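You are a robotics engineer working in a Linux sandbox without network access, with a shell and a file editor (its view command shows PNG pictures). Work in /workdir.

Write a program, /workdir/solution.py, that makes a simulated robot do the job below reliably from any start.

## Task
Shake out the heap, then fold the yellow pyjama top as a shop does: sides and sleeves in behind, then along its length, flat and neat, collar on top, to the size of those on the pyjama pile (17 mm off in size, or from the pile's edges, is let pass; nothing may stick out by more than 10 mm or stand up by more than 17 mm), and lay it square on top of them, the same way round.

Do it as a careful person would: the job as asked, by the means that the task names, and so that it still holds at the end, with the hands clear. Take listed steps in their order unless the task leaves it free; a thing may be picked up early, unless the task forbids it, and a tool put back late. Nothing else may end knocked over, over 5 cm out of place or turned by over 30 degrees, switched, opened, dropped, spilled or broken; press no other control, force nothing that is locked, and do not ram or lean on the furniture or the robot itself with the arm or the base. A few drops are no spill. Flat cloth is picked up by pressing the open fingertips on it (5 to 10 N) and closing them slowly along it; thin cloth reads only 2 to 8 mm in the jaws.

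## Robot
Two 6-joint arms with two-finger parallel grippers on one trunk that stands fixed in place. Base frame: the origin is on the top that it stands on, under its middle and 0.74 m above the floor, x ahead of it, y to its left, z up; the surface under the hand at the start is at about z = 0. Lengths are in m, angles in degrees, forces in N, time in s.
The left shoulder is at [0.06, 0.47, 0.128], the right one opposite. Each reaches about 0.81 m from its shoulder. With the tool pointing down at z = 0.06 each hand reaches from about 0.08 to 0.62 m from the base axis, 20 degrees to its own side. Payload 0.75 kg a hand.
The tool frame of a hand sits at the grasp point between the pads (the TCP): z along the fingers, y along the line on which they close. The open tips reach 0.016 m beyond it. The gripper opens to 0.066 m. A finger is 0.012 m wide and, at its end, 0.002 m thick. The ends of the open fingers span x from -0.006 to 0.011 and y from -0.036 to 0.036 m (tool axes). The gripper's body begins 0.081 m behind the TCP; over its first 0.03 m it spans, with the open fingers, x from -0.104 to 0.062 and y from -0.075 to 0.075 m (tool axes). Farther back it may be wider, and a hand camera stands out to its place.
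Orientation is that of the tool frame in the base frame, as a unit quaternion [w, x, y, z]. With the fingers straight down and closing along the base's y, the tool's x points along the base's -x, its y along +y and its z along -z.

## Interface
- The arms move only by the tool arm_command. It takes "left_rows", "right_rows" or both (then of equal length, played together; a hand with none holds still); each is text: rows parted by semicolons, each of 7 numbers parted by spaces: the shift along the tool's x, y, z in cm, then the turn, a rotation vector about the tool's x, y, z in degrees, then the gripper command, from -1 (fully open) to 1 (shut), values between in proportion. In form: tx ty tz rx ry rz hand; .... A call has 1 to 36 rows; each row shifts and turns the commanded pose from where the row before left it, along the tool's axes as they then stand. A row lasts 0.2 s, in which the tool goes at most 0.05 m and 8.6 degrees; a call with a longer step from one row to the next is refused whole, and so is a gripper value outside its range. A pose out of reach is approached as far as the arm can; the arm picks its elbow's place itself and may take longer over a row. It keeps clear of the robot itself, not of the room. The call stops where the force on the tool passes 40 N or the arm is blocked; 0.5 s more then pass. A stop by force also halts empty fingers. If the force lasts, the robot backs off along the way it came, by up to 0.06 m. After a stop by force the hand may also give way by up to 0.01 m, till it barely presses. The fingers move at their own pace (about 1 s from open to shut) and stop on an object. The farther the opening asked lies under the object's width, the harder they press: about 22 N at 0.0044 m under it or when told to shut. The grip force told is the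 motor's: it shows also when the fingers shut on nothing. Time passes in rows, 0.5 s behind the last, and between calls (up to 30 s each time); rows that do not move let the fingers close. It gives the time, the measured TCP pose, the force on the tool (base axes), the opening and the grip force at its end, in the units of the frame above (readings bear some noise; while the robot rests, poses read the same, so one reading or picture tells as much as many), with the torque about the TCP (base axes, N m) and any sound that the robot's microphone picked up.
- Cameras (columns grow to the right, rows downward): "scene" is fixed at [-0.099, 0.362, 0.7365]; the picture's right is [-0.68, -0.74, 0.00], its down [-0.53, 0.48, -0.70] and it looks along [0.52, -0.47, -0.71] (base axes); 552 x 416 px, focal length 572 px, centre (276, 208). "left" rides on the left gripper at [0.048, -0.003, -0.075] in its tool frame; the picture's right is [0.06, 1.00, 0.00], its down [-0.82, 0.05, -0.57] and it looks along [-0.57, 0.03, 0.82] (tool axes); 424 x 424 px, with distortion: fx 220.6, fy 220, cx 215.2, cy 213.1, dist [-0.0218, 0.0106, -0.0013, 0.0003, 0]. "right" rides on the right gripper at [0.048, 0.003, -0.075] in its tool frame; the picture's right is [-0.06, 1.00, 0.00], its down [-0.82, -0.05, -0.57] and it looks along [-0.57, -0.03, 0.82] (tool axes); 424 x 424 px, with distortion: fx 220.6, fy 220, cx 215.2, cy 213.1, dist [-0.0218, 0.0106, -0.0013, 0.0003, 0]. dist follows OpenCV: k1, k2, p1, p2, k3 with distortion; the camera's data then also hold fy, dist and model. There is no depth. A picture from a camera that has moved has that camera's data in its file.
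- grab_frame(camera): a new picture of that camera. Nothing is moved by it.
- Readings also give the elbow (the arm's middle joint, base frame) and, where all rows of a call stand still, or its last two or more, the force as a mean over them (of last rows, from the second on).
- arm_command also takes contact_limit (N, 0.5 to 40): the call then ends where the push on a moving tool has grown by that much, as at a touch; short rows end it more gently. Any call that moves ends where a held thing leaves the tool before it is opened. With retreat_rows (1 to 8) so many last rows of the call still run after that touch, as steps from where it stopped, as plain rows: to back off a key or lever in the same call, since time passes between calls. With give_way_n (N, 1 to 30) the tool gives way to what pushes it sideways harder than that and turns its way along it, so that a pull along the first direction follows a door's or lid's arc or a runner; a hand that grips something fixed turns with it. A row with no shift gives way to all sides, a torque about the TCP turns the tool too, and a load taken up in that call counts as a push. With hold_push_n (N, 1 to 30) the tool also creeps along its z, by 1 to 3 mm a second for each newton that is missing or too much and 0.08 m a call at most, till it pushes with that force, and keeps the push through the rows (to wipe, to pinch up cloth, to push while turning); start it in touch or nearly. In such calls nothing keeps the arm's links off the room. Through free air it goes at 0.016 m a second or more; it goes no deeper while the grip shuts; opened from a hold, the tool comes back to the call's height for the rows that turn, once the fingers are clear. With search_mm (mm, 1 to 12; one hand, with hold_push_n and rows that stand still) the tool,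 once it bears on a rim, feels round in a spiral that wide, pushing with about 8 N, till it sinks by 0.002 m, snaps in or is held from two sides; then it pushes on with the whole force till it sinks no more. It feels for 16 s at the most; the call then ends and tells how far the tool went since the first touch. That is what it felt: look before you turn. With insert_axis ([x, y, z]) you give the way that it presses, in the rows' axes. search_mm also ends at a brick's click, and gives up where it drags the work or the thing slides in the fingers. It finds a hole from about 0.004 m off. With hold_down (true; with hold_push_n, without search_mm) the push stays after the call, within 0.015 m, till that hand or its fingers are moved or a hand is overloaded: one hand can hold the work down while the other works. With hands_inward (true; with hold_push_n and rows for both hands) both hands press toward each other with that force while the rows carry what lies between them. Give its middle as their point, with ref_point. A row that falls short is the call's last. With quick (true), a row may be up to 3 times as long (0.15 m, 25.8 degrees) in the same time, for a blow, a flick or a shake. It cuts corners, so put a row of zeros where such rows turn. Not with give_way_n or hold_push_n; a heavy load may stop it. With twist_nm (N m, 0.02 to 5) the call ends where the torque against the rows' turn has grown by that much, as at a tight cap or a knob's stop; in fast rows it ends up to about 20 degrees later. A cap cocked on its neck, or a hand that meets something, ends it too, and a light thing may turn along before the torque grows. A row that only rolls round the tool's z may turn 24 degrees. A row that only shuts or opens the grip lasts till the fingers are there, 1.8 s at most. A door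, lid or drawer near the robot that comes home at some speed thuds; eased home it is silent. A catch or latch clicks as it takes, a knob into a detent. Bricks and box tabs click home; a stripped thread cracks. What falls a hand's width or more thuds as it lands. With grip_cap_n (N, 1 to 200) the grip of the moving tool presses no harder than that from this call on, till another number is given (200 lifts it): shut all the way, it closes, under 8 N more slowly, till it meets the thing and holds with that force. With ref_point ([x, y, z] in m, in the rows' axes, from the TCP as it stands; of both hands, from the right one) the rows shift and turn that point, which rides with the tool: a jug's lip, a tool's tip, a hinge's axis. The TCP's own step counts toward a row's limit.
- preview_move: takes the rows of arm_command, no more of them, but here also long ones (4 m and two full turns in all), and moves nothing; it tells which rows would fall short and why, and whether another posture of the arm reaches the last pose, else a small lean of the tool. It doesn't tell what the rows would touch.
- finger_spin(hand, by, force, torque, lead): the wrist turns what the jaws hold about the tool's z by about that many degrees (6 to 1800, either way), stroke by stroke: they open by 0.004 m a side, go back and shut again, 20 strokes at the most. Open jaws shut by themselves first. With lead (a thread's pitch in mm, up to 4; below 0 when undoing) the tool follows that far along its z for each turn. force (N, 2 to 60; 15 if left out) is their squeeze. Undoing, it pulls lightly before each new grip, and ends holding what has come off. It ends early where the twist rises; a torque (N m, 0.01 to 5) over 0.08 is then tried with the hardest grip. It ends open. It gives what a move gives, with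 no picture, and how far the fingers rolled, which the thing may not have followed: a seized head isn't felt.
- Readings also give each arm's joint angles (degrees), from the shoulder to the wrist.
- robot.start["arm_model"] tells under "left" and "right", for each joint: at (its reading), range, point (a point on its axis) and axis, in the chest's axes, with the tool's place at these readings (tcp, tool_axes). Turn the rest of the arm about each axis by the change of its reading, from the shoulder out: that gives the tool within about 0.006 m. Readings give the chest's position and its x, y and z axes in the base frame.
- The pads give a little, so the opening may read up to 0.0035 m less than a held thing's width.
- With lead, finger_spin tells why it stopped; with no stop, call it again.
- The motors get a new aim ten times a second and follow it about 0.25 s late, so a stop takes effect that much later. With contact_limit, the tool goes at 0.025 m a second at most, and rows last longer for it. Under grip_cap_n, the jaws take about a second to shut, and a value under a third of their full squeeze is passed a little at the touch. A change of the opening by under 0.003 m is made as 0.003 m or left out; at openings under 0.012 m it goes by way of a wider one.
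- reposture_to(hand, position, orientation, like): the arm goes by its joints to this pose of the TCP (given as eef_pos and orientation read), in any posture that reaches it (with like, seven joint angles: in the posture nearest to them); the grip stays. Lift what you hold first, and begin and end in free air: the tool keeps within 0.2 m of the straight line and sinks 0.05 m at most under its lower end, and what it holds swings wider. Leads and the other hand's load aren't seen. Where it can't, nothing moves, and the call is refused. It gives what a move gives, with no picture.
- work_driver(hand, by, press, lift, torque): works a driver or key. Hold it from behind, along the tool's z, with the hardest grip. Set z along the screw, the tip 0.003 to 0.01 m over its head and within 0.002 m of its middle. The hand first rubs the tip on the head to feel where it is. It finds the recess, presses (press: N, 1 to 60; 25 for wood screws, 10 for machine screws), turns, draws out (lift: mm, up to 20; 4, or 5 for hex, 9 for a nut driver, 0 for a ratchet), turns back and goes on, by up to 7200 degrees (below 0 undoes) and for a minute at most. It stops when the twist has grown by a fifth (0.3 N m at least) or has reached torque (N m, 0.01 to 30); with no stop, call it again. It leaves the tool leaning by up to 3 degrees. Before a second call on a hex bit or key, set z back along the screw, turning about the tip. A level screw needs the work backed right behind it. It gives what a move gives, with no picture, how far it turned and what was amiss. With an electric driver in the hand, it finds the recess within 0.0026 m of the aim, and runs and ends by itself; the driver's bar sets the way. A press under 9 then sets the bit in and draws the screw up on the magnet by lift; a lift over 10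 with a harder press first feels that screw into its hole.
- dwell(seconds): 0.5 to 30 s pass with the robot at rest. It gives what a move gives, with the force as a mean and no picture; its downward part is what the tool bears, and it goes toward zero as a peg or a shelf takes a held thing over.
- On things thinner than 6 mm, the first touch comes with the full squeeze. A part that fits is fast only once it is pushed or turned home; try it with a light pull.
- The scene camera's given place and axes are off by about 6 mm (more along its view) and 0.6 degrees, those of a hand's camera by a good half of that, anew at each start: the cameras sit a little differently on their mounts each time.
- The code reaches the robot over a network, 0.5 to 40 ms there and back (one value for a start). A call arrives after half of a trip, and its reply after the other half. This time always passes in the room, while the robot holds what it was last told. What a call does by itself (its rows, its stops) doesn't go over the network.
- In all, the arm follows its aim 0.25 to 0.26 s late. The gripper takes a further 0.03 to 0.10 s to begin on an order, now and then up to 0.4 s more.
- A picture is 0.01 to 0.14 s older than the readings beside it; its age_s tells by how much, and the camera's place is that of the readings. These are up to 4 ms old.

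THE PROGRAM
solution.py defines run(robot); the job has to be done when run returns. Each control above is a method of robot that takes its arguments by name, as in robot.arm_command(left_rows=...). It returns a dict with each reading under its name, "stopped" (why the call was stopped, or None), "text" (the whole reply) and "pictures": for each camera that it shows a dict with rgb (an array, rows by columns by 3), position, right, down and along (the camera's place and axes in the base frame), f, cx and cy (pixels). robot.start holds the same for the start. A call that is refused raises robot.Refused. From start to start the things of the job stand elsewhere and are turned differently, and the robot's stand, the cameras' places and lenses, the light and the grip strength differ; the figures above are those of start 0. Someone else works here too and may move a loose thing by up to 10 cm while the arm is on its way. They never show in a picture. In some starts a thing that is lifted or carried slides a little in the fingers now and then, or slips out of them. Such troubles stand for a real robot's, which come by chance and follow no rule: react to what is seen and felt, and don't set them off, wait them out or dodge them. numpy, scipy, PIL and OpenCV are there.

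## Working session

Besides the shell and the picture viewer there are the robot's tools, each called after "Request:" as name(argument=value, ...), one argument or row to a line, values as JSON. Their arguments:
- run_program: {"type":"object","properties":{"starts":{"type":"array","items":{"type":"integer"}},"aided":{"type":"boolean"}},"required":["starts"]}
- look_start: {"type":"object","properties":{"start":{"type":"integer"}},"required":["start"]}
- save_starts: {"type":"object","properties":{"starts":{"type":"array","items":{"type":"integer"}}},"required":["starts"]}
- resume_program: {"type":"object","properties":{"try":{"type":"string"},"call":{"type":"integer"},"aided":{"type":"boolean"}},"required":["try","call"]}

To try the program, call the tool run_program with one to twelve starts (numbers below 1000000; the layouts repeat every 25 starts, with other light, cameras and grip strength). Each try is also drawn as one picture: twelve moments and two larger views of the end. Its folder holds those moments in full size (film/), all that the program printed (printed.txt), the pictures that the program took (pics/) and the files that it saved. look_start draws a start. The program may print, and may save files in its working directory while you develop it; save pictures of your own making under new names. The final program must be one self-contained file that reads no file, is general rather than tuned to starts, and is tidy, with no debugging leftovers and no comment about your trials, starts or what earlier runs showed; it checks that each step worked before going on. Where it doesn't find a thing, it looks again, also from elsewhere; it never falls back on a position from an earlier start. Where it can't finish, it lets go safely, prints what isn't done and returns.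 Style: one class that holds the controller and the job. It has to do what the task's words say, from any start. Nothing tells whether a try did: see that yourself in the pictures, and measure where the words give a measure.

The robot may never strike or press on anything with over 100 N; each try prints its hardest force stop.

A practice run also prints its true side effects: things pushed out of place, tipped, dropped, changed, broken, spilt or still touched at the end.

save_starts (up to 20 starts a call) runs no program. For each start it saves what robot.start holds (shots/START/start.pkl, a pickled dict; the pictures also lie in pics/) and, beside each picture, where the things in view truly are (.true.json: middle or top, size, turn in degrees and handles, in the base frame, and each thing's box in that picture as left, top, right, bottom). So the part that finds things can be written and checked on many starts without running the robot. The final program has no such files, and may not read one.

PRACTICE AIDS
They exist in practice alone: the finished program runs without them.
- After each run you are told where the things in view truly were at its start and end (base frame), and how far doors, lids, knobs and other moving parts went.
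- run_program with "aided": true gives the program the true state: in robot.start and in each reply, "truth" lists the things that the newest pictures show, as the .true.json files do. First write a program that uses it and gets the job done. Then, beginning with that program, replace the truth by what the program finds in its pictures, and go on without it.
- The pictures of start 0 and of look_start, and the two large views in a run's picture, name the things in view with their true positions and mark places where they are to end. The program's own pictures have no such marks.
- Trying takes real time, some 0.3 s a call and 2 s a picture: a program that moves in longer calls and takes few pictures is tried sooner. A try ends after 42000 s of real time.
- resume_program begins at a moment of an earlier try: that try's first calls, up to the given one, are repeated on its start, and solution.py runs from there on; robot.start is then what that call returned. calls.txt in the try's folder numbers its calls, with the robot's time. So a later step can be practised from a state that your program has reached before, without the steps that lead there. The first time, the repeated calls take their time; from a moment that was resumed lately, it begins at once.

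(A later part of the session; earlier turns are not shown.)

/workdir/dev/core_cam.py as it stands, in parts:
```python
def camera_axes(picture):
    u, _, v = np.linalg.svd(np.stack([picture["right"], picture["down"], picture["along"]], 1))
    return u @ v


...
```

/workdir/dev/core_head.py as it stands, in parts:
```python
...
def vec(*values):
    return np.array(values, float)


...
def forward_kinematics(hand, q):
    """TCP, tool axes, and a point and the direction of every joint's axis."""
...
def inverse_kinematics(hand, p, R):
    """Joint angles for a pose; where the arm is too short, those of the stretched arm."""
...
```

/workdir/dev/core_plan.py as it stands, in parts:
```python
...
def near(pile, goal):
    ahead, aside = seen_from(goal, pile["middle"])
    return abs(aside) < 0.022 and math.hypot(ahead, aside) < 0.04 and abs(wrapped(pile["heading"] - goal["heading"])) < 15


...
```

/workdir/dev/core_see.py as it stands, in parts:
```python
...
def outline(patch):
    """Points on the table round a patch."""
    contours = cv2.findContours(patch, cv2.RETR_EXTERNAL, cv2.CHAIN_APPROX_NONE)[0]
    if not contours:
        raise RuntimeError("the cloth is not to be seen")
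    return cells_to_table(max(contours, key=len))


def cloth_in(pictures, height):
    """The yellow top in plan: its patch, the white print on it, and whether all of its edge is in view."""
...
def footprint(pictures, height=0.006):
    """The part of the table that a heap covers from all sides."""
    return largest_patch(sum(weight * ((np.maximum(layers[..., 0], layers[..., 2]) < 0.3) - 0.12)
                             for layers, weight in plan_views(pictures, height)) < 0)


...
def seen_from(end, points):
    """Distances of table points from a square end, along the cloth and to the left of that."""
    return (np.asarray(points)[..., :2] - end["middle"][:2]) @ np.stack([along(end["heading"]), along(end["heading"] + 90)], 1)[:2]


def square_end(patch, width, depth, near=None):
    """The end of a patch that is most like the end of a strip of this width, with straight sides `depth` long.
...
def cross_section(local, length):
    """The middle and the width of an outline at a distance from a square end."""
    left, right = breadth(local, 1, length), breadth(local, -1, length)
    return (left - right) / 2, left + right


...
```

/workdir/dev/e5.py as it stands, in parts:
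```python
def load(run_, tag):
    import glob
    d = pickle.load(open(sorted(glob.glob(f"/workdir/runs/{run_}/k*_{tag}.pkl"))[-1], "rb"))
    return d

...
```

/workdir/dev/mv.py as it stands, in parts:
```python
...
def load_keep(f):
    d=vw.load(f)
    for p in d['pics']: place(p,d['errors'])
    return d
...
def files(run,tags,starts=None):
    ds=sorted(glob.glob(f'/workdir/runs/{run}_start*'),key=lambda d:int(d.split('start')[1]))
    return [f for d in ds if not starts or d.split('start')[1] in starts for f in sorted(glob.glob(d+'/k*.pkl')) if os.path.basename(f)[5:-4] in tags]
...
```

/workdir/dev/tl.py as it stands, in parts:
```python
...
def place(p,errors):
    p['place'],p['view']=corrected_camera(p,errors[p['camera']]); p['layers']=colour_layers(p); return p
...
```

View /workdir/pics/v.png

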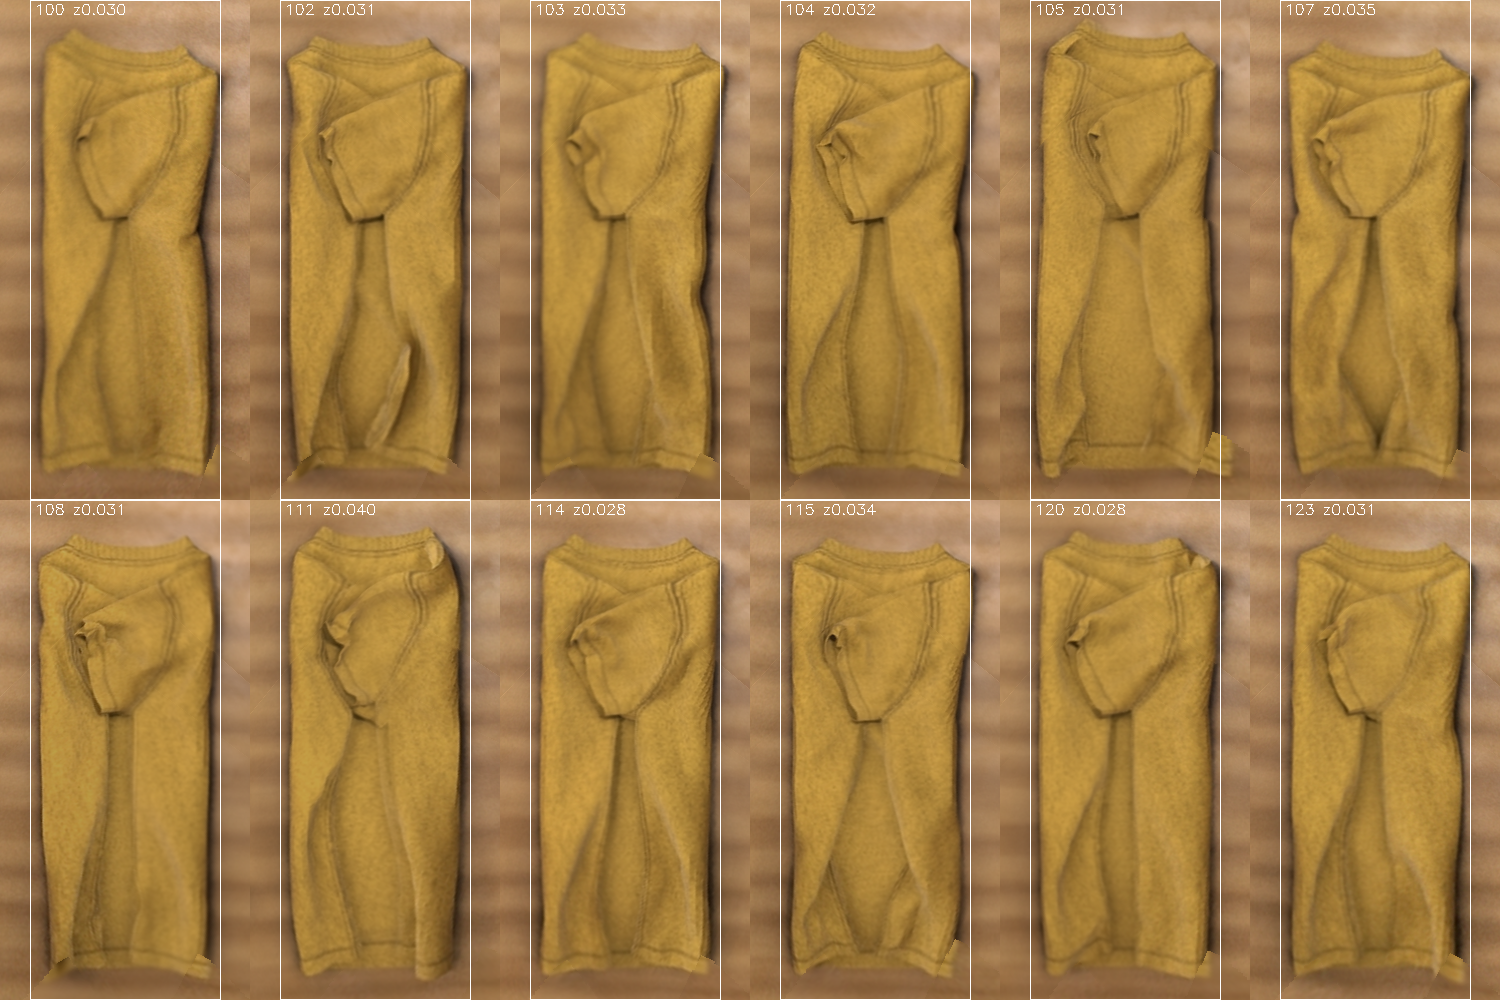

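```bash
cd /workdir; cat dev/dr.py | head -30; python3 dev/dr.py 028 all; ls runs/028_start102/pics | sed -n '100,106p'; cat runs/028_start102/pics/$(ls runs/028_start102/pics | grep json | sed -n '100p'); sed -n 236,240p runs/028_start102/calls.txt | cut -c1-200
```

```text
"""dr.py run starts: what happened on the pile, in the frame of the pile as first laid on"""
exec(open('/workdir/dev/mv.py').read().split("if __name__")[0])
import re
mm=lambda a:' '.join('%4d'%round(1000*x) for x in np.ravel(a))
for dd in sorted(glob.glob(f'/workdir/runs/{sys.argv[1]}_start*'),key=lambda d:int(d.split('start')[1])):
    s=dd.split('start')[1]
    if sys.argv[2]!='all' and s not in sys.argv[2].split(','): continue
    L=open(dd+'/log.txt').read().split('\n'); F=None; print('--',s)
    for i,l in enumerate(L):
        if 'KEEP' in l and ' laid ' in l:
            P=eval(l.split('PILES ')[1]); t=eval(l[l.index('{'):l.index(' PILES')]); c,h=P[True]
            F=F or dict(middle=vec(*c[:2],0),heading=h+90); G=dict(middle=vec(*c[:2],0),heading=h+90)
            C=seen_from(G,np.array(t['corners'])); print('  pile',mm(seen_from(F,c)),'%3d'%(h+90-F['heading']),'low',mm(seen_from(F,P[False][0])),'| neck',mm(seen_from(G,t['neck'])),'fold',mm(np.sort(C[:,0])[:2]),'z',mm(t['top_z']-.042))
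        if F and 'PINCH' in l and len(sys.argv)>3:
            tp=lambda x:np.array(re.findall(r' [lr] \[([^\]]*)\]',x)[0].split(),float)
            M=[x for x in L[i-40:i] if ' F[' in x]; a,b=tp(M[-2]),tp(M[-1]); print('     ',l.split('PINCH')[1],'before',mm(seen_from(F,a)),mm(a[2]-.042),'after',mm(seen_from(F,b)),mm(b[2]-.042),re.findall(r'F\[[^\]]*\]',M[-2]+M[-1]))
-- 100
  pile    0    0   0 low   13    8 | neck   54    9 fold -142 -117 z   42
  pile   -1    0   0 low   13    8 | neck   77    2 fold -127 -114 z   35
-- 102
  pile    0    0   0 low    9    1 | neck   82   -2 fold -115 -112 z   37
  pile    0    0   0 low    9    1 | neck   87    5 fold -120 -116 z   32
  pile    0    0   0 low    9    1 | neck   87    5 fold -120 -116 z   32
  pile   -1   -1   0 low    9    1 | neck   87    8 fold -117 -113 z   33
-- 103
  pile    0    0   0 low    9    2 | neck   69    0 fold -121 -112 z   40
  pile    1    0   0 low    9    2 | neck   79   21 fold -126 -102 z   35
  pile    1    0   0 low    9    2 | neck   79   21 fold -126 -102 z   35
  pile    1    0   0 low    9    2 | neck   84   25 fold -123  -98 z   34
  pile    1    0   0 low    9    2 | neck   84   25 fold -123  -98 z   34
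  pile    1    0   0 low    9    2 | neck   85   28 fold -121  -98 z   34
-- 104
  pile    0    0   0 low    8   -1 | neck   77    5 fold -122 -101 z   43
  pile    0    0   0 low    8   -1 | neck   81   13 fold -123 -102 z   36
-- 105
  pile    0    0   0 low   13    6 | neck  100    9 fold  -90  -82 z   41
  pile   -1    0   0 low   13    6 | neck   96   15 fold  -96  -86 z   36
  pile   -1    0   0 low   13    6 | neck   96   15 fold  -96  -86 z   36
  pile   -1   -1   0 low   13    6 | neck   97   15 fold  -98  -86 z   35
  pile   -1   -1   0 low   13    6 | neck   97   15 fold  -98  -86 z   35
  pile    0   -1   0 low   13    6 | neck   96   16 fold  -99  -87 z   34
-- 107
  pile    0    0   0 low   11    3 | neck   64   12 fold -128 -107 z   53
  pile   -1    0   0 low   11    3 | neck   82    6 fold -121 -109 z   39
-- 108
  pile    0    0   0 low    8   -1 | neck   74    4 fold -129 -112 z   40
  pile    0    0   0 low    8   -1 | neck   86   11 fold -123 -101 z   30
-- 111
  pile    0    0   0 low    7   -1 | neck   59   22 fold -122 -110 z   45
  pile   -1    0   0 low    7   -1 | neck   84  -12 fold -117 -109 z   35
  pile   -1    0   0 low    7   -1 | neck   84  -12 fold -117 -109 z   35
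  pile   -1    0   0 low    7   -1 | neck   91  -26 fold -116  -99 z   33
  pile   -1    0   0 low    7   -1 | neck   91  -26 fold -116  -99 z   33
  pile   -1    0   0 low    7   -1 | neck   86  -26 fold -116  -96 z   32
  pile    8   -7   3 low   16   -8 | neck   86   -5 fold  -97  -92 z   44
-- 114
  pile    0    0   0 low   12    3 | neck   38    4 fold -124 -121 z   44
  pile    0    0   0 low   12    3 | neck   67    4 fold -118 -116 z   38
  pile    0    0   0 low   12    3 | neck   67    4 fold -118 -116 z   38
  pile    1    0   0 low   12    3 | neck   69   -1 fold -119 -113 z   37
  pile    1    0   0 low   12    3 | neck   69   -1 fold -119 -113 z   37
  pile    1    0   0 low   12    3 | neck   77    0 fold -114 -110 z   38
-- 115
  pile    0    0   0 low   14    7 | neck   81    5 fold -124 -116 z   40
  pile    0   -1   0 low   14    7 | neck   79   12 fold -124 -118 z   35
  pile    0   -1   0 low   14    7 | neck   79   12 fold -124 -118 z   35
  pile   -1   -1   0 low   14    7 | neck   84   12 fold -118 -113 z   37
  pile   -1   -1   0 low   14    7 | neck   84   12 fold -118 -113 z   37
  pile   -1   -1   0 low   14    7 | neck   88   13 fold -118 -107 z   37
-- 120
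  pile    0    0   0 low    7    0 | neck   75   11 fold -113 -109 z   47
  pile    0    0   0 low    7    0 | neck   75    7 fold -113 -110 z   37
-- 123
  pile    0    0   0 low    8   -1 | neck   61   -1 fold -131 -119 z   42
  pile    0    0   0 low    8   -1 | neck   76    0 fold -127 -121 z   32
  pile    0    0   0 low    8   -1 | neck   76    0 fold -127 -121 z   32
  pile    1    0   0 low    8   -1 | neck   71   10 fold -130 -129 z   31
  pile    1    0   0 low    8   -1 | neck   71   10 fold -130 -129 z   31
  pile    1    0   0 low    8   -1 | neck   77   -1 fold -126 -124 z   33
117_left.png
118_right.json
118_right.png
120_left.json
120_left.png
121_right.json
121_right.png
{"position": [0.214, 0.2447, 0.3722], "right": [0.7898, 0.5755, -0.2122], "down": [0.5571, -0.5281, 0.6408], "along": [0.2568, -0.6243, -0.7378], "f": 220.6, "cx": 215.2, "cy": 213.1, "fy": 220.0, "dist": [-0.0218, 0.0106, -0.0013, 0.0003, 0], "model": "radial", "age_s": 0.024}236 295.9 s grab_frame
237 300.2 s arm_command
238 300.2 s grab_frame
239 300.3 s grab_frame
240 301.7 s arm_command
```

```bash
cd /workdir; cat > /tmp/pe.py <<'E'
exec(open('/workdir/dev/mv.py').read().split("if __name__")[0])
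mm=lambda a:' '.join('%4d'%round(1000*x) for x in np.ravel(a))
for run in sys.argv[1].split(','):
  for dd in sorted(glob.glob(f'/workdir/runs/{run}_start*'),key=lambda d:int(d.split('start')[1])):
    s=dd.split('start')[1]
    fs=files(run,['pile','laid'],[s]); k=[i for i,f in enumerate(fs) if 'laid' in f]
    if not k: continue
    a=vw.load(fs[k[0]-1]); b=vw.load(fs[k[0]]); h=vw.load(fs[1])
    T=lambda d:dict(middle=vec(*d['piles'][True][0][:2],0),heading=d['piles'][True][1]+90)
    est=b['pile']; h0=vw.load(fs[0])
    print(s,'moved in lay',mm(seen_from(T(a),T(b)['middle'])),'est err',mm(seen_from(T(a),est['middle'])),'%.1f'%(est['heading']-T(a)['heading']),'| base',mm(est['middle'][:2]-T(a)['middle'][:2]),'home err base',mm(b['home']['middle'][:2]-T(h0)['middle'][:2]),'size',mm([est['length']-.229,est['width']-.189]),'at',T(a)['middle'][:2].round(2),T(a)['heading'])
E
python3 /tmp/pe.py 028,027
```

```text
100 moved in lay    0    0 est err    2    0 0.4 | base    2    0 home err base    5    0 size   -2   -2 at [ 0.36 -0.15] 8.0
102 moved in lay    0    0 est err    4    0 0.5 | base    4    1 home err base    6    2 size   -2   -3 at [ 0.3  -0.22] 23.0
103 moved in lay    8    9 est err   -1   -1 0.7 | base   -1   -1 home err base   -2   -2 size    0   -3 at [ 0.21 -0.25] 23.0
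104 moved in lay    0    0 est err   -6    4 0.0 | base   -7    0 home err base   -5    3 size   -3   -2 at [ 0.46 -0.13] 31.0
105 moved in lay    0    0 est err    2    2 0.6 | base    1    2 home err base    5    3 size    4    1 at [ 0.31 -0.19] 15.0
107 moved in lay    1    1 est err   -2    1 1.3 | base   -2    0 home err base   -3    0 size   -1   -3 at [ 0.29 -0.21] 20.0
108 moved in lay    0    1 est err   -6    2 0.7 | base   -6   -1 home err base   -6    1 size   -1   -3 at [ 0.38 -0.18] 27.0
111 moved in lay    1    0 est err    0   -1 -0.0 | base    0   -1 home err base   -1    2 size    2    1 at [ 0.39 -0.16] 25.0
114 moved in lay    0    0 est err   -4   -3 0.2 | base   -4   -3 home err base   -7   -3 size   -3   -3 at [ 0.25 -0.19] 1.0
115 moved in lay   10    7 est err   -3    3 0.7 | base   -4    2 home err base   -2    4 size   -3   -3 at [ 0.39 -0.15] 13.0
120 moved in lay    7    5 est err   -4   -2 0.6 | base   -2   -4 home err base   -1    0 size   -4   -3 at [ 0.45 -0.12] 33.0
123 moved in lay    0    0 est err   -8    0 0.6 | base   -7   -4 home err base   -5   -1 size   -4   -4 at [ 0.44 -0.14] 29.0
75 moved in lay    0    0 est err    4    1 0.5 | base    4    2 home err base    6    1 size   -1   -1 at [ 0.35 -0.16] 14.0
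77 moved in lay    0    0 est err    5    0 0.4 | base    4    1 home err base    7    2 size   -4   -4 at [ 0.3 -0.2] 23.0
78 moved in lay    0    0 est err   -2   -1 0.6 | base   -1   -1 home err base   -2    0 size    0   -3 at [ 0.21 -0.25] 24.0
79 moved in lay    0    0 est err   -6    4 0.9 | base   -7    1 home err base   -4    3 size   -1   -1 at [ 0.46 -0.14] 30.0
80 moved in lay    0    0 est err    1   -1 1.1 | base    1   -1 home err base    3    0 size   -2   -2 at [ 0.31 -0.19] 14.0
82 moved in lay    0    0 est err   -4    2 0.0 | base   -4    1 home err base   -2    1 size    2    1 at [ 0.29 -0.22] 20.0
83 moved in lay    0    0 est err   -7    1 0.6 | base   -6   -2 home err base   -7    0 size   -3   -3 at [ 0.39 -0.16] 22.0
86 moved in lay    0    0 est err    1    2 0.7 | base    0    2 home err base    0    2 size    5    2 at [ 0.4  -0.17] 24.0
89 moved in lay    0    0 est err   -3   -3 -0.1 | base   -3   -3 home err base   -5   -2 size   -5   -5 at [ 0.25 -0.19] 1.0
90 moved in lay    0    1 est err   -3    3 0.9 | base   -4    2 home err base   -2    4 size   -3   -3 at [ 0.39 -0.13] 13.0
95 moved in lay    0    0 est err   -3   -1 0.1 | base   -2   -2 home err base   -1    1 size   -3   -1 at [ 0.45 -0.12] 34.0
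98 moved in lay    1    0 est err   -6   -2 1.2 | base   -5   -4 home err base   -4   -1 size   -2   -2 at [ 0.45 -0.14] 28.0
```

```bash
cd /workdir; for s in 115 103; do echo == $s; awk '/ pack /{n++} n>=2' runs/028_start$s/log.txt | awk '/ laid /{print; exit} 1' | grep -v "SQUARE\|STRAIGHT\|SEE_PACK\|BARED" | sed 's/KEEP \([0-9]* [a-z_]*\).*PILES/KEEP \1/' | cut -c1-210 | head -24; done
```

```text
== 115
[360.3 2409 #285] KEEP 15 pack {True: ([0.393, -0.148, 0.031], -77.0), False: ([0.404, -0.138, 0.01], -77.0)}
[364.2 2412 #286]    14  l [0.205 0.143 0.138] e[-1.  0.  1.] F[0.5, -0.9, 1.9] g0.0658 r [ 0.208 -0.02   0.131] e[-1. -3. -6.] F[-0.8, -4.4, -0.3] g0.0655 
[365.5 2414 #289]    3  l [0.204 0.142 0.042] e[-2. -0.  0.] F[0.2, -0.2, 2.2] g0.0658 r [ 0.209 -0.016  0.043] e[0. 1. 1.] F[-0.1, 1.7, 1.9] g0.0655 
[366.7 2421 #290]    3  l [0.205 0.142 0.017] e[-0. -0.  0.] F[-0.1, 7.3, 13.8] g0.0658 
[375.2 2561 #291]    16 {'hold_push_n': 7.0, 'insert_axis': [-0.3171, 0.3746, 0.8713]} l [0.227 0.122 0.008] e[-0. -1.  3.] F[-2.1, 2.1, 9.0] g0.0078 
[375.2 2561 #291] PINCH lay_on_pile left 0.0078
[376.4 2582 #292]    3  r [ 0.21  -0.017  0.017] e[ 1. -1.  1.] F[0.9, 0.4, 2.7] g0.0655 
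[384.9 2772 #293]    16 {'hold_push_n': 7.0, 'insert_axis': [0.0, -0.3746, 0.9272]} r [0.228 0.006 0.009] e[-2.  1.  3.] F[-3.2, -3.6, 8.2] g0.0084 
[384.9 2772 #293] PINCH lay_on_pile right 0.0084
[387.9 2839 #294]    11  l [0.325 0.133 0.221] e[-1.  1. -5.] F[-3.5, 3.0, -3.0] g0.0067 r [0.329 0.001 0.222] e[-1.  1. -4.] F[-4.4, -6.5, -3.9] g0.0073 
[387.9 2843 #297] KEEP 16 g_lay_o {True: ([0.393, -0.148, 0.031], -77.0), False: ([0.404, -0.138, 0.01], -77.0)}
[391.0 2895 #298]    12  l [ 0.244 -0.112  0.211] e[-1.  0. -5.] F[-2.5, 7.6, -3.0] g0.0067 r [ 0.277 -0.236  0.209] e[-1.  4. -7.] F[2.4, 2.6, 1.2] g0.0073 
[391.0 2899 #301] KEEP 17 g_lay_o {True: ([0.393, -0.148, 0.031], -77.0), False: ([0.404, -0.138, 0.01], -77.0)}
[394.0 2966 #302]    11  l [ 0.393 -0.074  0.054] e[-4.  1. -4.] F[-5.6, 6.4, 1.6] g0.007 r [ 0.426 -0.203  0.061] e[-4.  0.  3.] F[0.4, 1.6, 2.4] g0.0076 
[394.0 2972 #305] KEEP 18 g_lay_o {True: ([0.393, -0.148, 0.031], -77.0), False: ([0.404, -0.138, 0.01], -77.0)}
[400.9 3139 #306]    7  l [ 0.424 -0.046  0.14 ] e[ -0.  -1. -38.] F[0.1, 0.1, -1.7] g0.0319 r [ 0.465 -0.217  0.157] e[ -2.  -1. -20.] F[-1.0, 0.4, -1.4] g0.0325 
[405.2 3148 #307]    17  l [0.337 0.319 0.322] e[ 9. -0. -6.] F[3.5, -0.4, 1.2] g0.0661 
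[410.0 3152 #309]    17  r [ 0.315 -0.165  0.195] e[  2.   2. -16.] F[1.0, 0.3, -3.2] g0.0661 
[413.8 3155 #312]    12  r [ 0.392 -0.089  0.205] e[-3. -2. -8.] F[-3.9, -3.5, -1.9] g0.0661 
[420.8 3160 #314]    32  r [ 0.463 -0.116  0.203] e[-1.  0. -7.] F[-5.6, -4.1, -2.9] g0.0661 
[424.1 3163 #316]    13  r [ 0.397 -0.192  0.197] e[  3.   5. -17.] F[2.9, 4.6, 0.3] g0.0661 
[424.1 3163 #317] KEEP 19 laid {True: ([0.401, -0.139, 0.031], -78.0), False: ([0.413, -0.129, 0.01], -78.0)}
== 103
[376.0 2580 #301] KEEP 16 pack {True: ([0.214, -0.248, 0.031], -67.0), False: ([0.222, -0.244, 0.01], -67.0)}
[379.9 2583 #302]    14  l [0.188 0.139 0.137] e[1. 1. 0.] F[-0.2, -0.6, 1.8] g0.0656 r [ 0.19  -0.026  0.131] e[-1. -4. -6.] F[-0.9, -5.0, -1.3] g0.0656 
[381.2 2585 #305]    3  l [0.188 0.138 0.044] e[ 1. -0.  2.] F[0.2, -0.5, 1.3] g0.0656 r [ 0.19  -0.025  0.042] e[-1. -2. -0.] F[-0.7, 0.7, 2.0] g0.0656 
[382.3 2589 #306]    3  l [0.188 0.139 0.017] e[0. 1. 0.] F[-0.7, 0.2, 0.3] g0.0656 
[390.9 2743 #307]    16 {'hold_push_n': 7.0, 'insert_axis': [-0.3918, 0.3746, 0.8403]} l [0.209 0.119 0.007] e[-2. -1.  2.] F[-2.4, 2.3, 8.3] g0.0068 
[390.9 2743 #307] PINCH lay_on_pile left 0.0068
[392.0 2767 #308]    3  r [ 0.189 -0.024  0.016] e[-2. -2. -1.] F[-1.0, -1.4, 8.4] g0.0656 
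[400.5 2992 #309]    16 {'hold_push_n': 7.0, 'insert_axis': [0.0, -0.3746, 0.9272]} r [ 0.21  -0.003  0.009] e[-4. -0.  4.] F[-1.7, -3.7, 7.9] g0.0084 
[400.5 2992 #309] PINCH lay_on_pile right 0.0084
[403.3 3064 #310]    11  l [0.313 0.129 0.235] e[-2.  0. -3.] F[-2.6, 2.9, -1.9] g0.006 r [ 0.317 -0.009  0.23 ] e[-3. -1. -8.] F[-4.1, -5.8, -3.9] g0.0076 
[403.3 3066 #313] KEEP 17 g_lay_o {True: ([0.214, -0.248, 0.031], -67.0), False: ([0.222, -0.244, 0.01], -67.0)}
[407.5 3140 #314]    18  l [ 0.057 -0.242  0.216] e[  1.   2. -11.] F[0.5, 7.4, -2.1] g0.006 r [ 0.113 -0.368  0.228] e[0. 1. 1.] F[0.9, 2.4, 0.0] g0.0078 
[407.5 3142 #317] KEEP 18 g_lay_o {True: ([0.214, -0.248, 0.031], -67.0), False: ([0.222, -0.244, 0.01], -67.0)}
[410.8 3206 #318]    13  l [ 0.208 -0.173  0.054] e[-2.  3. -4.] F[-2.6, 8.0, 1.0] g0.006 r [ 0.262 -0.304  0.058] e[-5. -2. -0.] F[-2.3, -1.0, 2.5] g0.0076 
[410.8 3210 #321] KEEP 19 g_lay_o {True: ([0.214, -0.248, 0.031], -67.0), False: ([0.222, -0.244, 0.01], -67.0)}
[413.2 3264 #322]    7  l [ 0.233 -0.142  0.158] e[ -0.   1. -20.] F[-0.7, 4.0, -2.0] g0.032 r [ 0.304 -0.307  0.167] e[ -3.  -1. -11.] F[0.8, 0.1, -2.5] g0.0316 
[416.9 3269 #323]    15  l [0.334 0.32  0.323] e[ 6.  1. -5.] F[4.1, -0.8, 1.0] g0.066 
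[421.1 3272 #325]    14  r [ 0.152 -0.297  0.21 ] e[ 2.  2. -3.] F[1.1, 2.2, 1.0] g0.0656 
[425.4 3276 #328]    15  r [ 0.142 -0.145  0.209] e[ 2. -2. -5.] F[-0.9, -4.1, -2.3] g0.0656 
[429.0 3279 #330]    15  r [ 0.35  -0.202  0.205] e[-2.  0. -5.] F[-4.4, -3.4, -2.3] g0.0656 
[430.4 3281 #332]    4  r [ 0.267 -0.322  0.198] e[ 5.  5. -7.] F[2.6, 1.2, 1.0] g0.0656 
[430.4 3281 #333] KEEP 20 laid {True: ([0.218, -0.237, 0.031], -70.0), False: ([0.226, -0.232, 0.01], -70.0)}
```

```bash
cd /workdir; for d in runs/028_start* runs/027_start*; do echo -n "$d "; awk '/PINCH lay_on_pile right/{n=1} n&&/g_lay_o/{k++} n&&k==2&&/ l \[/{print; exit}' $d/log.txt | sed 's/^\[[^]]*\]//' | cut -c1-200; done; cat > /tmp/hem.py <<'E'
exec(open('/workdir/dev/mv.py').read().split("if __name__")[0])
import json,re
mm=lambda a:' '.join('%4d'%round(1000*x) for x in np.ravel(a))
from PIL import Image
def raw(dd,n,errors):
    f=glob.glob(f'{dd}/pics/{n:03d}_*.png')[0]; cam=f.split('_')[-1][:-4]; p=json.load(open(f[:-4]+'.json')); p['rgb']=np.array(Image.open(f).convert('RGB')); p['camera']=cam
    p['position']=vec(*p['position']); p['axes']=camera_axes(p); return p
ims=[]
for dd in sorted(glob.glob(f'/workdir/runs/{sys.argv[1]}_start*'),key=lambda d:int(d.split('start')[1])):
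    s=dd.split('start')[1]; f=files(sys.argv[1],['strip'],[s])[0]; d=load_keep(f)
    L=open(dd+'/log.txt').read().split('\n'); i=[k for k,l in enumerate(L) if 'PINCH fold_length left' in l][0]
    n=int(re.findall(r'#(\d+)\]',[l for l in L[:i] if 'BARED' in l][-1])[0]); near=[]
    for k in (n,n+1):
        p=raw(dd,k,d['errors']); ref=[q for q in d['pics'] if q['camera']==p['camera']][0]
        P,R=forward_kinematics(p['camera'],ref['joints'])[:2]; M=R.T@ref['axes']; t=R.T@(ref['position']-P)
        R=p['axes']@M.T; p['joints']=inverse_kinematics(p['camera'],p['position']-R@t,R); place(p,d['errors']); near.append(p)
    e=square_end(cloth_in(d['pics'],0.009)['patch'],0.186,0.3,180)
    out=[]
    for patch in (cloth_in(d['pics'],0.009)['patch'],footprint(d['pics'],0.009),footprint(d['pics']+near,0.009)):
        loc=seen_from(e,outline(patch)); out.append(mm(cross_section(loc,0.03))+' |'+mm(cross_section(loc,0.36))+' |'+mm([loc[abs(loc[:,1])<.07,0].min()]))
    print(s,'   '.join(out),'true hem u',mm(seen_from(e,np.array(d['truth']['own_corners'][:2]))[:,0]),'neck v',mm(seen_from(e,d['truth']['neck'])[1]))
E
python3 /tmp/hem.py 028
```

```text
runs/028_start100     13  l [ 0.377 -0.078  0.057] e[-6. -1. -1.] F[-2.9, 2.2, 2.4] g0.0073 r [ 0.397 -0.212  0.056] e[-4. -1. -2.] F[-4.3, -2.4, 3.4] g0.0075 
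runs/028_start102     12  l [ 0.302 -0.15   0.057] e[-5. -1. -1.] F[-4.2, 6.8, 1.7] g0.0051 r [ 0.356 -0.262  0.059] e[-2.  1.  1.] F[-1.9, -0.4, 1.4] g0.0081 
runs/028_start103     13  l [ 0.208 -0.173  0.054] e[-2.  3. -4.] F[-2.6, 8.0, 1.0] g0.006 r [ 0.262 -0.304  0.058] e[-5. -2. -0.] F[-2.3, -1.0, 2.5] g0.0076 
runs/028_start104     12  l [ 0.441 -0.056  0.055] e[-2.  1. -3.] F[1.0, -4.0, 3.2] g0.0032 r [ 0.509 -0.174  0.055] e[-5. -1. -3.] F[-6.4, -3.5, 2.0] g0.0072 
runs/028_start105     11  l [ 0.312 -0.114  0.059] e[-10.  -1.   1.] F[-5.5, 6.3, 4.1] g0.007 r [ 0.355 -0.251  0.058] e[-5. -1.  1.] F[-4.7, -1.8, 6.8] g0.0062 
runs/028_start107     11  l [ 0.275 -0.146  0.057] e[-6.  1. -1.] F[-2.5, 6.9, 0.9] g0.0052 r [ 0.326 -0.267  0.06 ] e[-2. -1.  2.] F[-0.6, 0.4, 2.4] g0.0067 
runs/028_start108     13  l [ 0.366 -0.112  0.056] e[-6. -1. -2.] F[-4.8, 4.4, 1.6] g0.0069 r [ 0.426 -0.22   0.056] e[-4. -1. -2.] F[-2.7, -1.5, 1.9] g0.0069 
runs/028_start111     13  l [ 0.387 -0.099  0.063] e[-8. -5.  5.] F[-0.7, -3.1, 6.1] g0.0066 r [ 0.442 -0.205  0.056] e[-6. -1. -2.] F[-4.0, -1.9, 3.4] g0.0074 
runs/028_start114     13  l [ 0.274 -0.123  0.054] e[-3.  0. -4.] F[-5.2, 7.4, 1.3] g0.0066 r [ 0.281 -0.256  0.06 ] e[-2. -0.  2.] F[0.2, 0.5, 3.1] g0.0073 
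runs/028_start115     11  l [ 0.393 -0.074  0.054] e[-4.  1. -4.] F[-5.6, 6.4, 1.6] g0.007 r [ 0.426 -0.203  0.061] e[-4.  0.  3.] F[0.4, 1.6, 2.4] g0.0076 
runs/028_start120     12  l [ 0.439 -0.055  0.056] e[-4. -1. -2.] F[-2.5, 2.1, 2.7] g0.0066 r [ 0.51  -0.16   0.054] e[-3.  0. -4.] F[-1.7, -1.0, 1.8] g0.0069 
runs/028_start123     13  l [ 0.431 -0.068  0.058] e[-3. -1. -0.] F[1.0, -1.8, 3.6] g0.0083 r [ 0.495 -0.183  0.055] e[-4. -1. -3.] F[-3.3, -2.4, 1.3] g0.007 
runs/027_start75     13  l [ 0.365 -0.085  0.056] e[-6.  2. -2.] F[-5.7, 6.7, 2.8] g0.0044 r [ 0.401 -0.222  0.059] e[-2.  0.  1.] F[0.4, 1.4, 2.7] g0.0036 
runs/027_start77     13  l [ 0.31  -0.133  0.058] e[-5. -1. -0.] F[-4.8, 7.6, 2.1] g0.0067 r [ 0.359 -0.249  0.059] e[-3. -0.  1.] F[-2.2, -0.4, 2.4] g0.0074 
runs/027_start78     13  l [ 0.21  -0.16   0.063] e[-4. -0.  5.] F[-1.9, 6.2, 0.4] g0.007 r [ 0.255 -0.294  0.055] e[-4. -1. -3.] F[-3.5, -1.2, 3.1] g0.0067 
runs/027_start79     13  l [ 0.432 -0.068  0.056] e[-4. -1. -2.] F[-6.6, 6.6, 1.1] g0.007 r [ 0.501 -0.184  0.058] e[-6. -1. -0.] F[-7.8, -3.4, 4.0] g0.0077 
runs/027_start80     13  l [ 0.326 -0.118  0.057] e[-4.  1. -1.] F[-4.6, 7.5, 1.3] g0.005 r [ 0.361 -0.25   0.061] e[-2.  1.  3.] F[-0.3, 0.2, 2.0] g0.0045 
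runs/027_start82     13  l [ 0.289 -0.144  0.061] e[-8. -2.  3.] F[-3.9, 8.0, 3.5] g0.007 r [ 0.338 -0.274  0.059] e[-2. -2.  1.] F[-1.5, -0.5, 2.3] g0.0055 
runs/027_start83     13  l [ 0.395 -0.09   0.053] e[-3. -0. -4.] F[0.4, -1.4, 2.6] g0.0041 r [ 0.438 -0.21   0.057] e[-4. -1. -1.] F[-3.0, -0.1, 2.8] g0.0072 
runs/027_start86     13  l [ 0.399 -0.095  0.062] e[-6. -4.  4.] F[-0.4, -2.8, 3.7] g0.0052 r [ 0.451 -0.213  0.059] e[-5. -2.  1.] F[-5.6, -1.7, 6.0] g0.0076 
runs/027_start89     13  l [ 0.28  -0.124  0.055] e[-6.  1. -3.] F[-3.1, 5.6, -0.2] g0.0046 r [ 0.282 -0.257  0.059] e[-2. -0.  1.] F[-1.1, 2.1, 1.4] g0.0067 
runs/027_start90     13  l [ 0.405 -0.066  0.055] e[-5. -1. -2.] F[-5.9, 5.1, 1.0] g0.0069 r [ 0.428 -0.185  0.056] e[-7. -1. -2.] F[-3.4, -1.7, 1.4] g0.0071 
runs/027_start95     13  l [ 0.444 -0.046  0.053] e[-4.  1. -5.] F[2.0, -4.0, 3.3] g0.0039 r [ 0.513 -0.158  0.054] e[-5. -1. -4.] F[-5.9, -2.5, 2.1] g0.0037 
runs/027_start98     13  l [ 0.439 -0.064  0.058] e[-5. -1.  0.] F[-0.6, -2.3, 4.0] g0.0066 r [ 0.505 -0.191  0.055] e[-4. -3. -3.] F[-7.5, -3.1, 1.3] g0.0048 Traceback (most recent call last):
  File "/tmp/hem.py", line 14, in <module>
    p=raw(dd,k,d['errors']); ref=[q for q in d['pics'] if q['camera']==p['camera']][0]
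  File "/tmp/hem.py", line 6, in raw
    f=glob.glob(f'{dd}/pics/{n:03d}_*.png')[0]; cam=f.split('_')[-1][:-4]; p=json.load(open(f[:-4]+'.json')); p['rgb']=np.array(Image.open(f).convert('RGB')); p['camera']=cam
      ~~~~~~~~~~~~~~~~~~~~~~~~~~~~~~~~~~~~~^^^
IndexError: list index out of range
```

```bash
cd /workdir; ls runs/028_start102/pics | wc -l; ls runs/028_start102/pics | grep png | sort -n | sed -n '135,150p' | paste -sd' '; ls runs/028_start102/pics | grep png | sort -n | tail -3; grep -n "BARED" runs/028_start102/log.txt | head -12
```

```text
866
341_right.png 343_scene.png 344_left.png 345_right.png 351_right.png 353_right.png 355_right.png 357_right.png 361_left.png 362_right.png 370_scene.png 371_left.png 372_right.png 385_right.png 387_right.png 389_right.png
955_scene.png
956_left.png
957_right.png
47:[82.8 111 #86] BARED 0.0
68:[120.4 643 #110] BARED 0.0
87:[164.1 1043 #133] BARED 0.0
112:[216.1 1492 #166] BARED 0.0
125:[236.1 1603 #184] BARED 0.0
138:[257.3 1778 #202] BARED 0.0
151:[278.8 1912 #220] BARED 0.0
165:[300.2 2049 #238] BARED 0.0
210:[377.3 2531 #289] BARED 0.0
237:[427.9 3163 #322] BARED 0.0
276:[496.7 3872 #362] BARED 0.0
```

```bash
cd /workdir; python3 - <<'E'
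s=open('/tmp/hem.py').read()
s=s.replace("""    n=int(re.findall(r'#(\\d+)\\]',[l for l in L[:i] if 'BARED' in l][-1])[0]); near=[]
    for k in (n,n+1):""","""    js=sorted(glob.glob(dd+'/pics/*.json'),key=lambda f:int(os.path.basename(f).split('_')[0])); js=[j for j in js if 'true' not in j]; near=[]
    n=[k for k,j in enumerate(js) if np.allclose(json.load(open(j))['position'],d['pics'][-1]['position'],atol=2e-4)][-1]
    for k in [int(os.path.basename(j).split('_')[0]) for j in js[n+1:n+3]]:""")
open('/tmp/hem.py','w').write(s)
E
python3 /tmp/hem.py 028
```

```text
100    0  167 |  -3  170 |  -4      0  167 |  -3  170 |  -4      0  167 |  -3  170 |  -4 true hem u   14   21 neck v   -2
102    0  158 |  -4  166 |  -3     -1  156 |  -3  164 |  -6      0  154 |  -3  164 |  -2 true hem u   30   18 neck v    3
103    0  170 |  -6  172 |  -5     -1  168 |  -6  172 |  -7     -1  168 |  -6  172 |  -3 true hem u    8   16 neck v  -15
104   -1  174 |  -7  172 |  -4     -1  174 |  -5  172 |  -6      0  172 |  -5  172 |  -4 true hem u    4    7 neck v   -4
105  -12  191 |  -2  169 |  -5    -13  189 |  -2  169 |  -1     -2  167 |  -2  169 |   1 true hem u   27   29 neck v   -4
107   -2  162 |  -3  170 |  -7     -2  160 |  -3  170 |  -9      0  156 |  -3  170 |  -3 true hem u   10   20 neck v   -3
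108   -4  156 |  -4  174 |  -8     -5  154 |  -2  170 |  -8     -4  152 |  -2  170 |  -4 true hem u    9   15 neck v   -4
111    2  155 |   0  169 | -10      1  153 |   1  167 |  -3      1  153 |   1  167 |   3 true hem u   20   19 neck v    2
114   -1  166 |  -5  172 |  -3     -1  166 |  -5  172 |  -5      1  162 |  -5  172 |  -3 true hem u   13   13 neck v   -4
115    0  166 |  -5  178 |  -8     -1  168 |  -6  176 | -10      4  158 |  -6  176 |  -4 true hem u   17   20 neck v   -5
120   -2  162 |  -4  174 |  -8     -2  162 |  -4  174 |  -8     -1  160 |  -4  174 |  -4 true hem u    9   20 neck v   -7
123    0  164 |  -7  171 |  -6      0  164 |  -7  171 |  -6      1  162 |  -7  171 |  -4 true hem u    8    9 neck v  -15
```

```bash
cd /workdir; python3 dev/sf.py 028 102,103,120,114 5; python3 -c "
from PIL import Image; im=Image.open('/workdir/pics/v.png'); print(im.size)"
```

```text
102 []  155  159 ( 150 -158) |   85  163 (  28 -163) |   81   91 (  23  -11) |   67   91 (  20  -11) |   67   91 (  20    0) ['0.0022', '0.003', '0.0024']
103 []  163  165 ( 157 -164) |   91  163 (  23 -164) |   83   91 (  15  -28) |   77   91 (  10  -28) |   77   89 (  10  -22) ['0.0022', '0.0022', '0.0022']
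114 []  165  162 ( 151 -166) |   84  166 (  18 -171) |   84   88 (  17  -34) |   78   88 (   8  -34) |   78   88 (   8  -20) ['0.0022', '0.0024', '0.0035']
120 []  162  164 ( 152 -160) |   88  158 (  29 -156) |   86   92 (  29  -32) |   80   92 (  16  -32) |   82   80 (  16  -12) ['0.004', '0.0033', '0.0026']
(1440, 1600)
```

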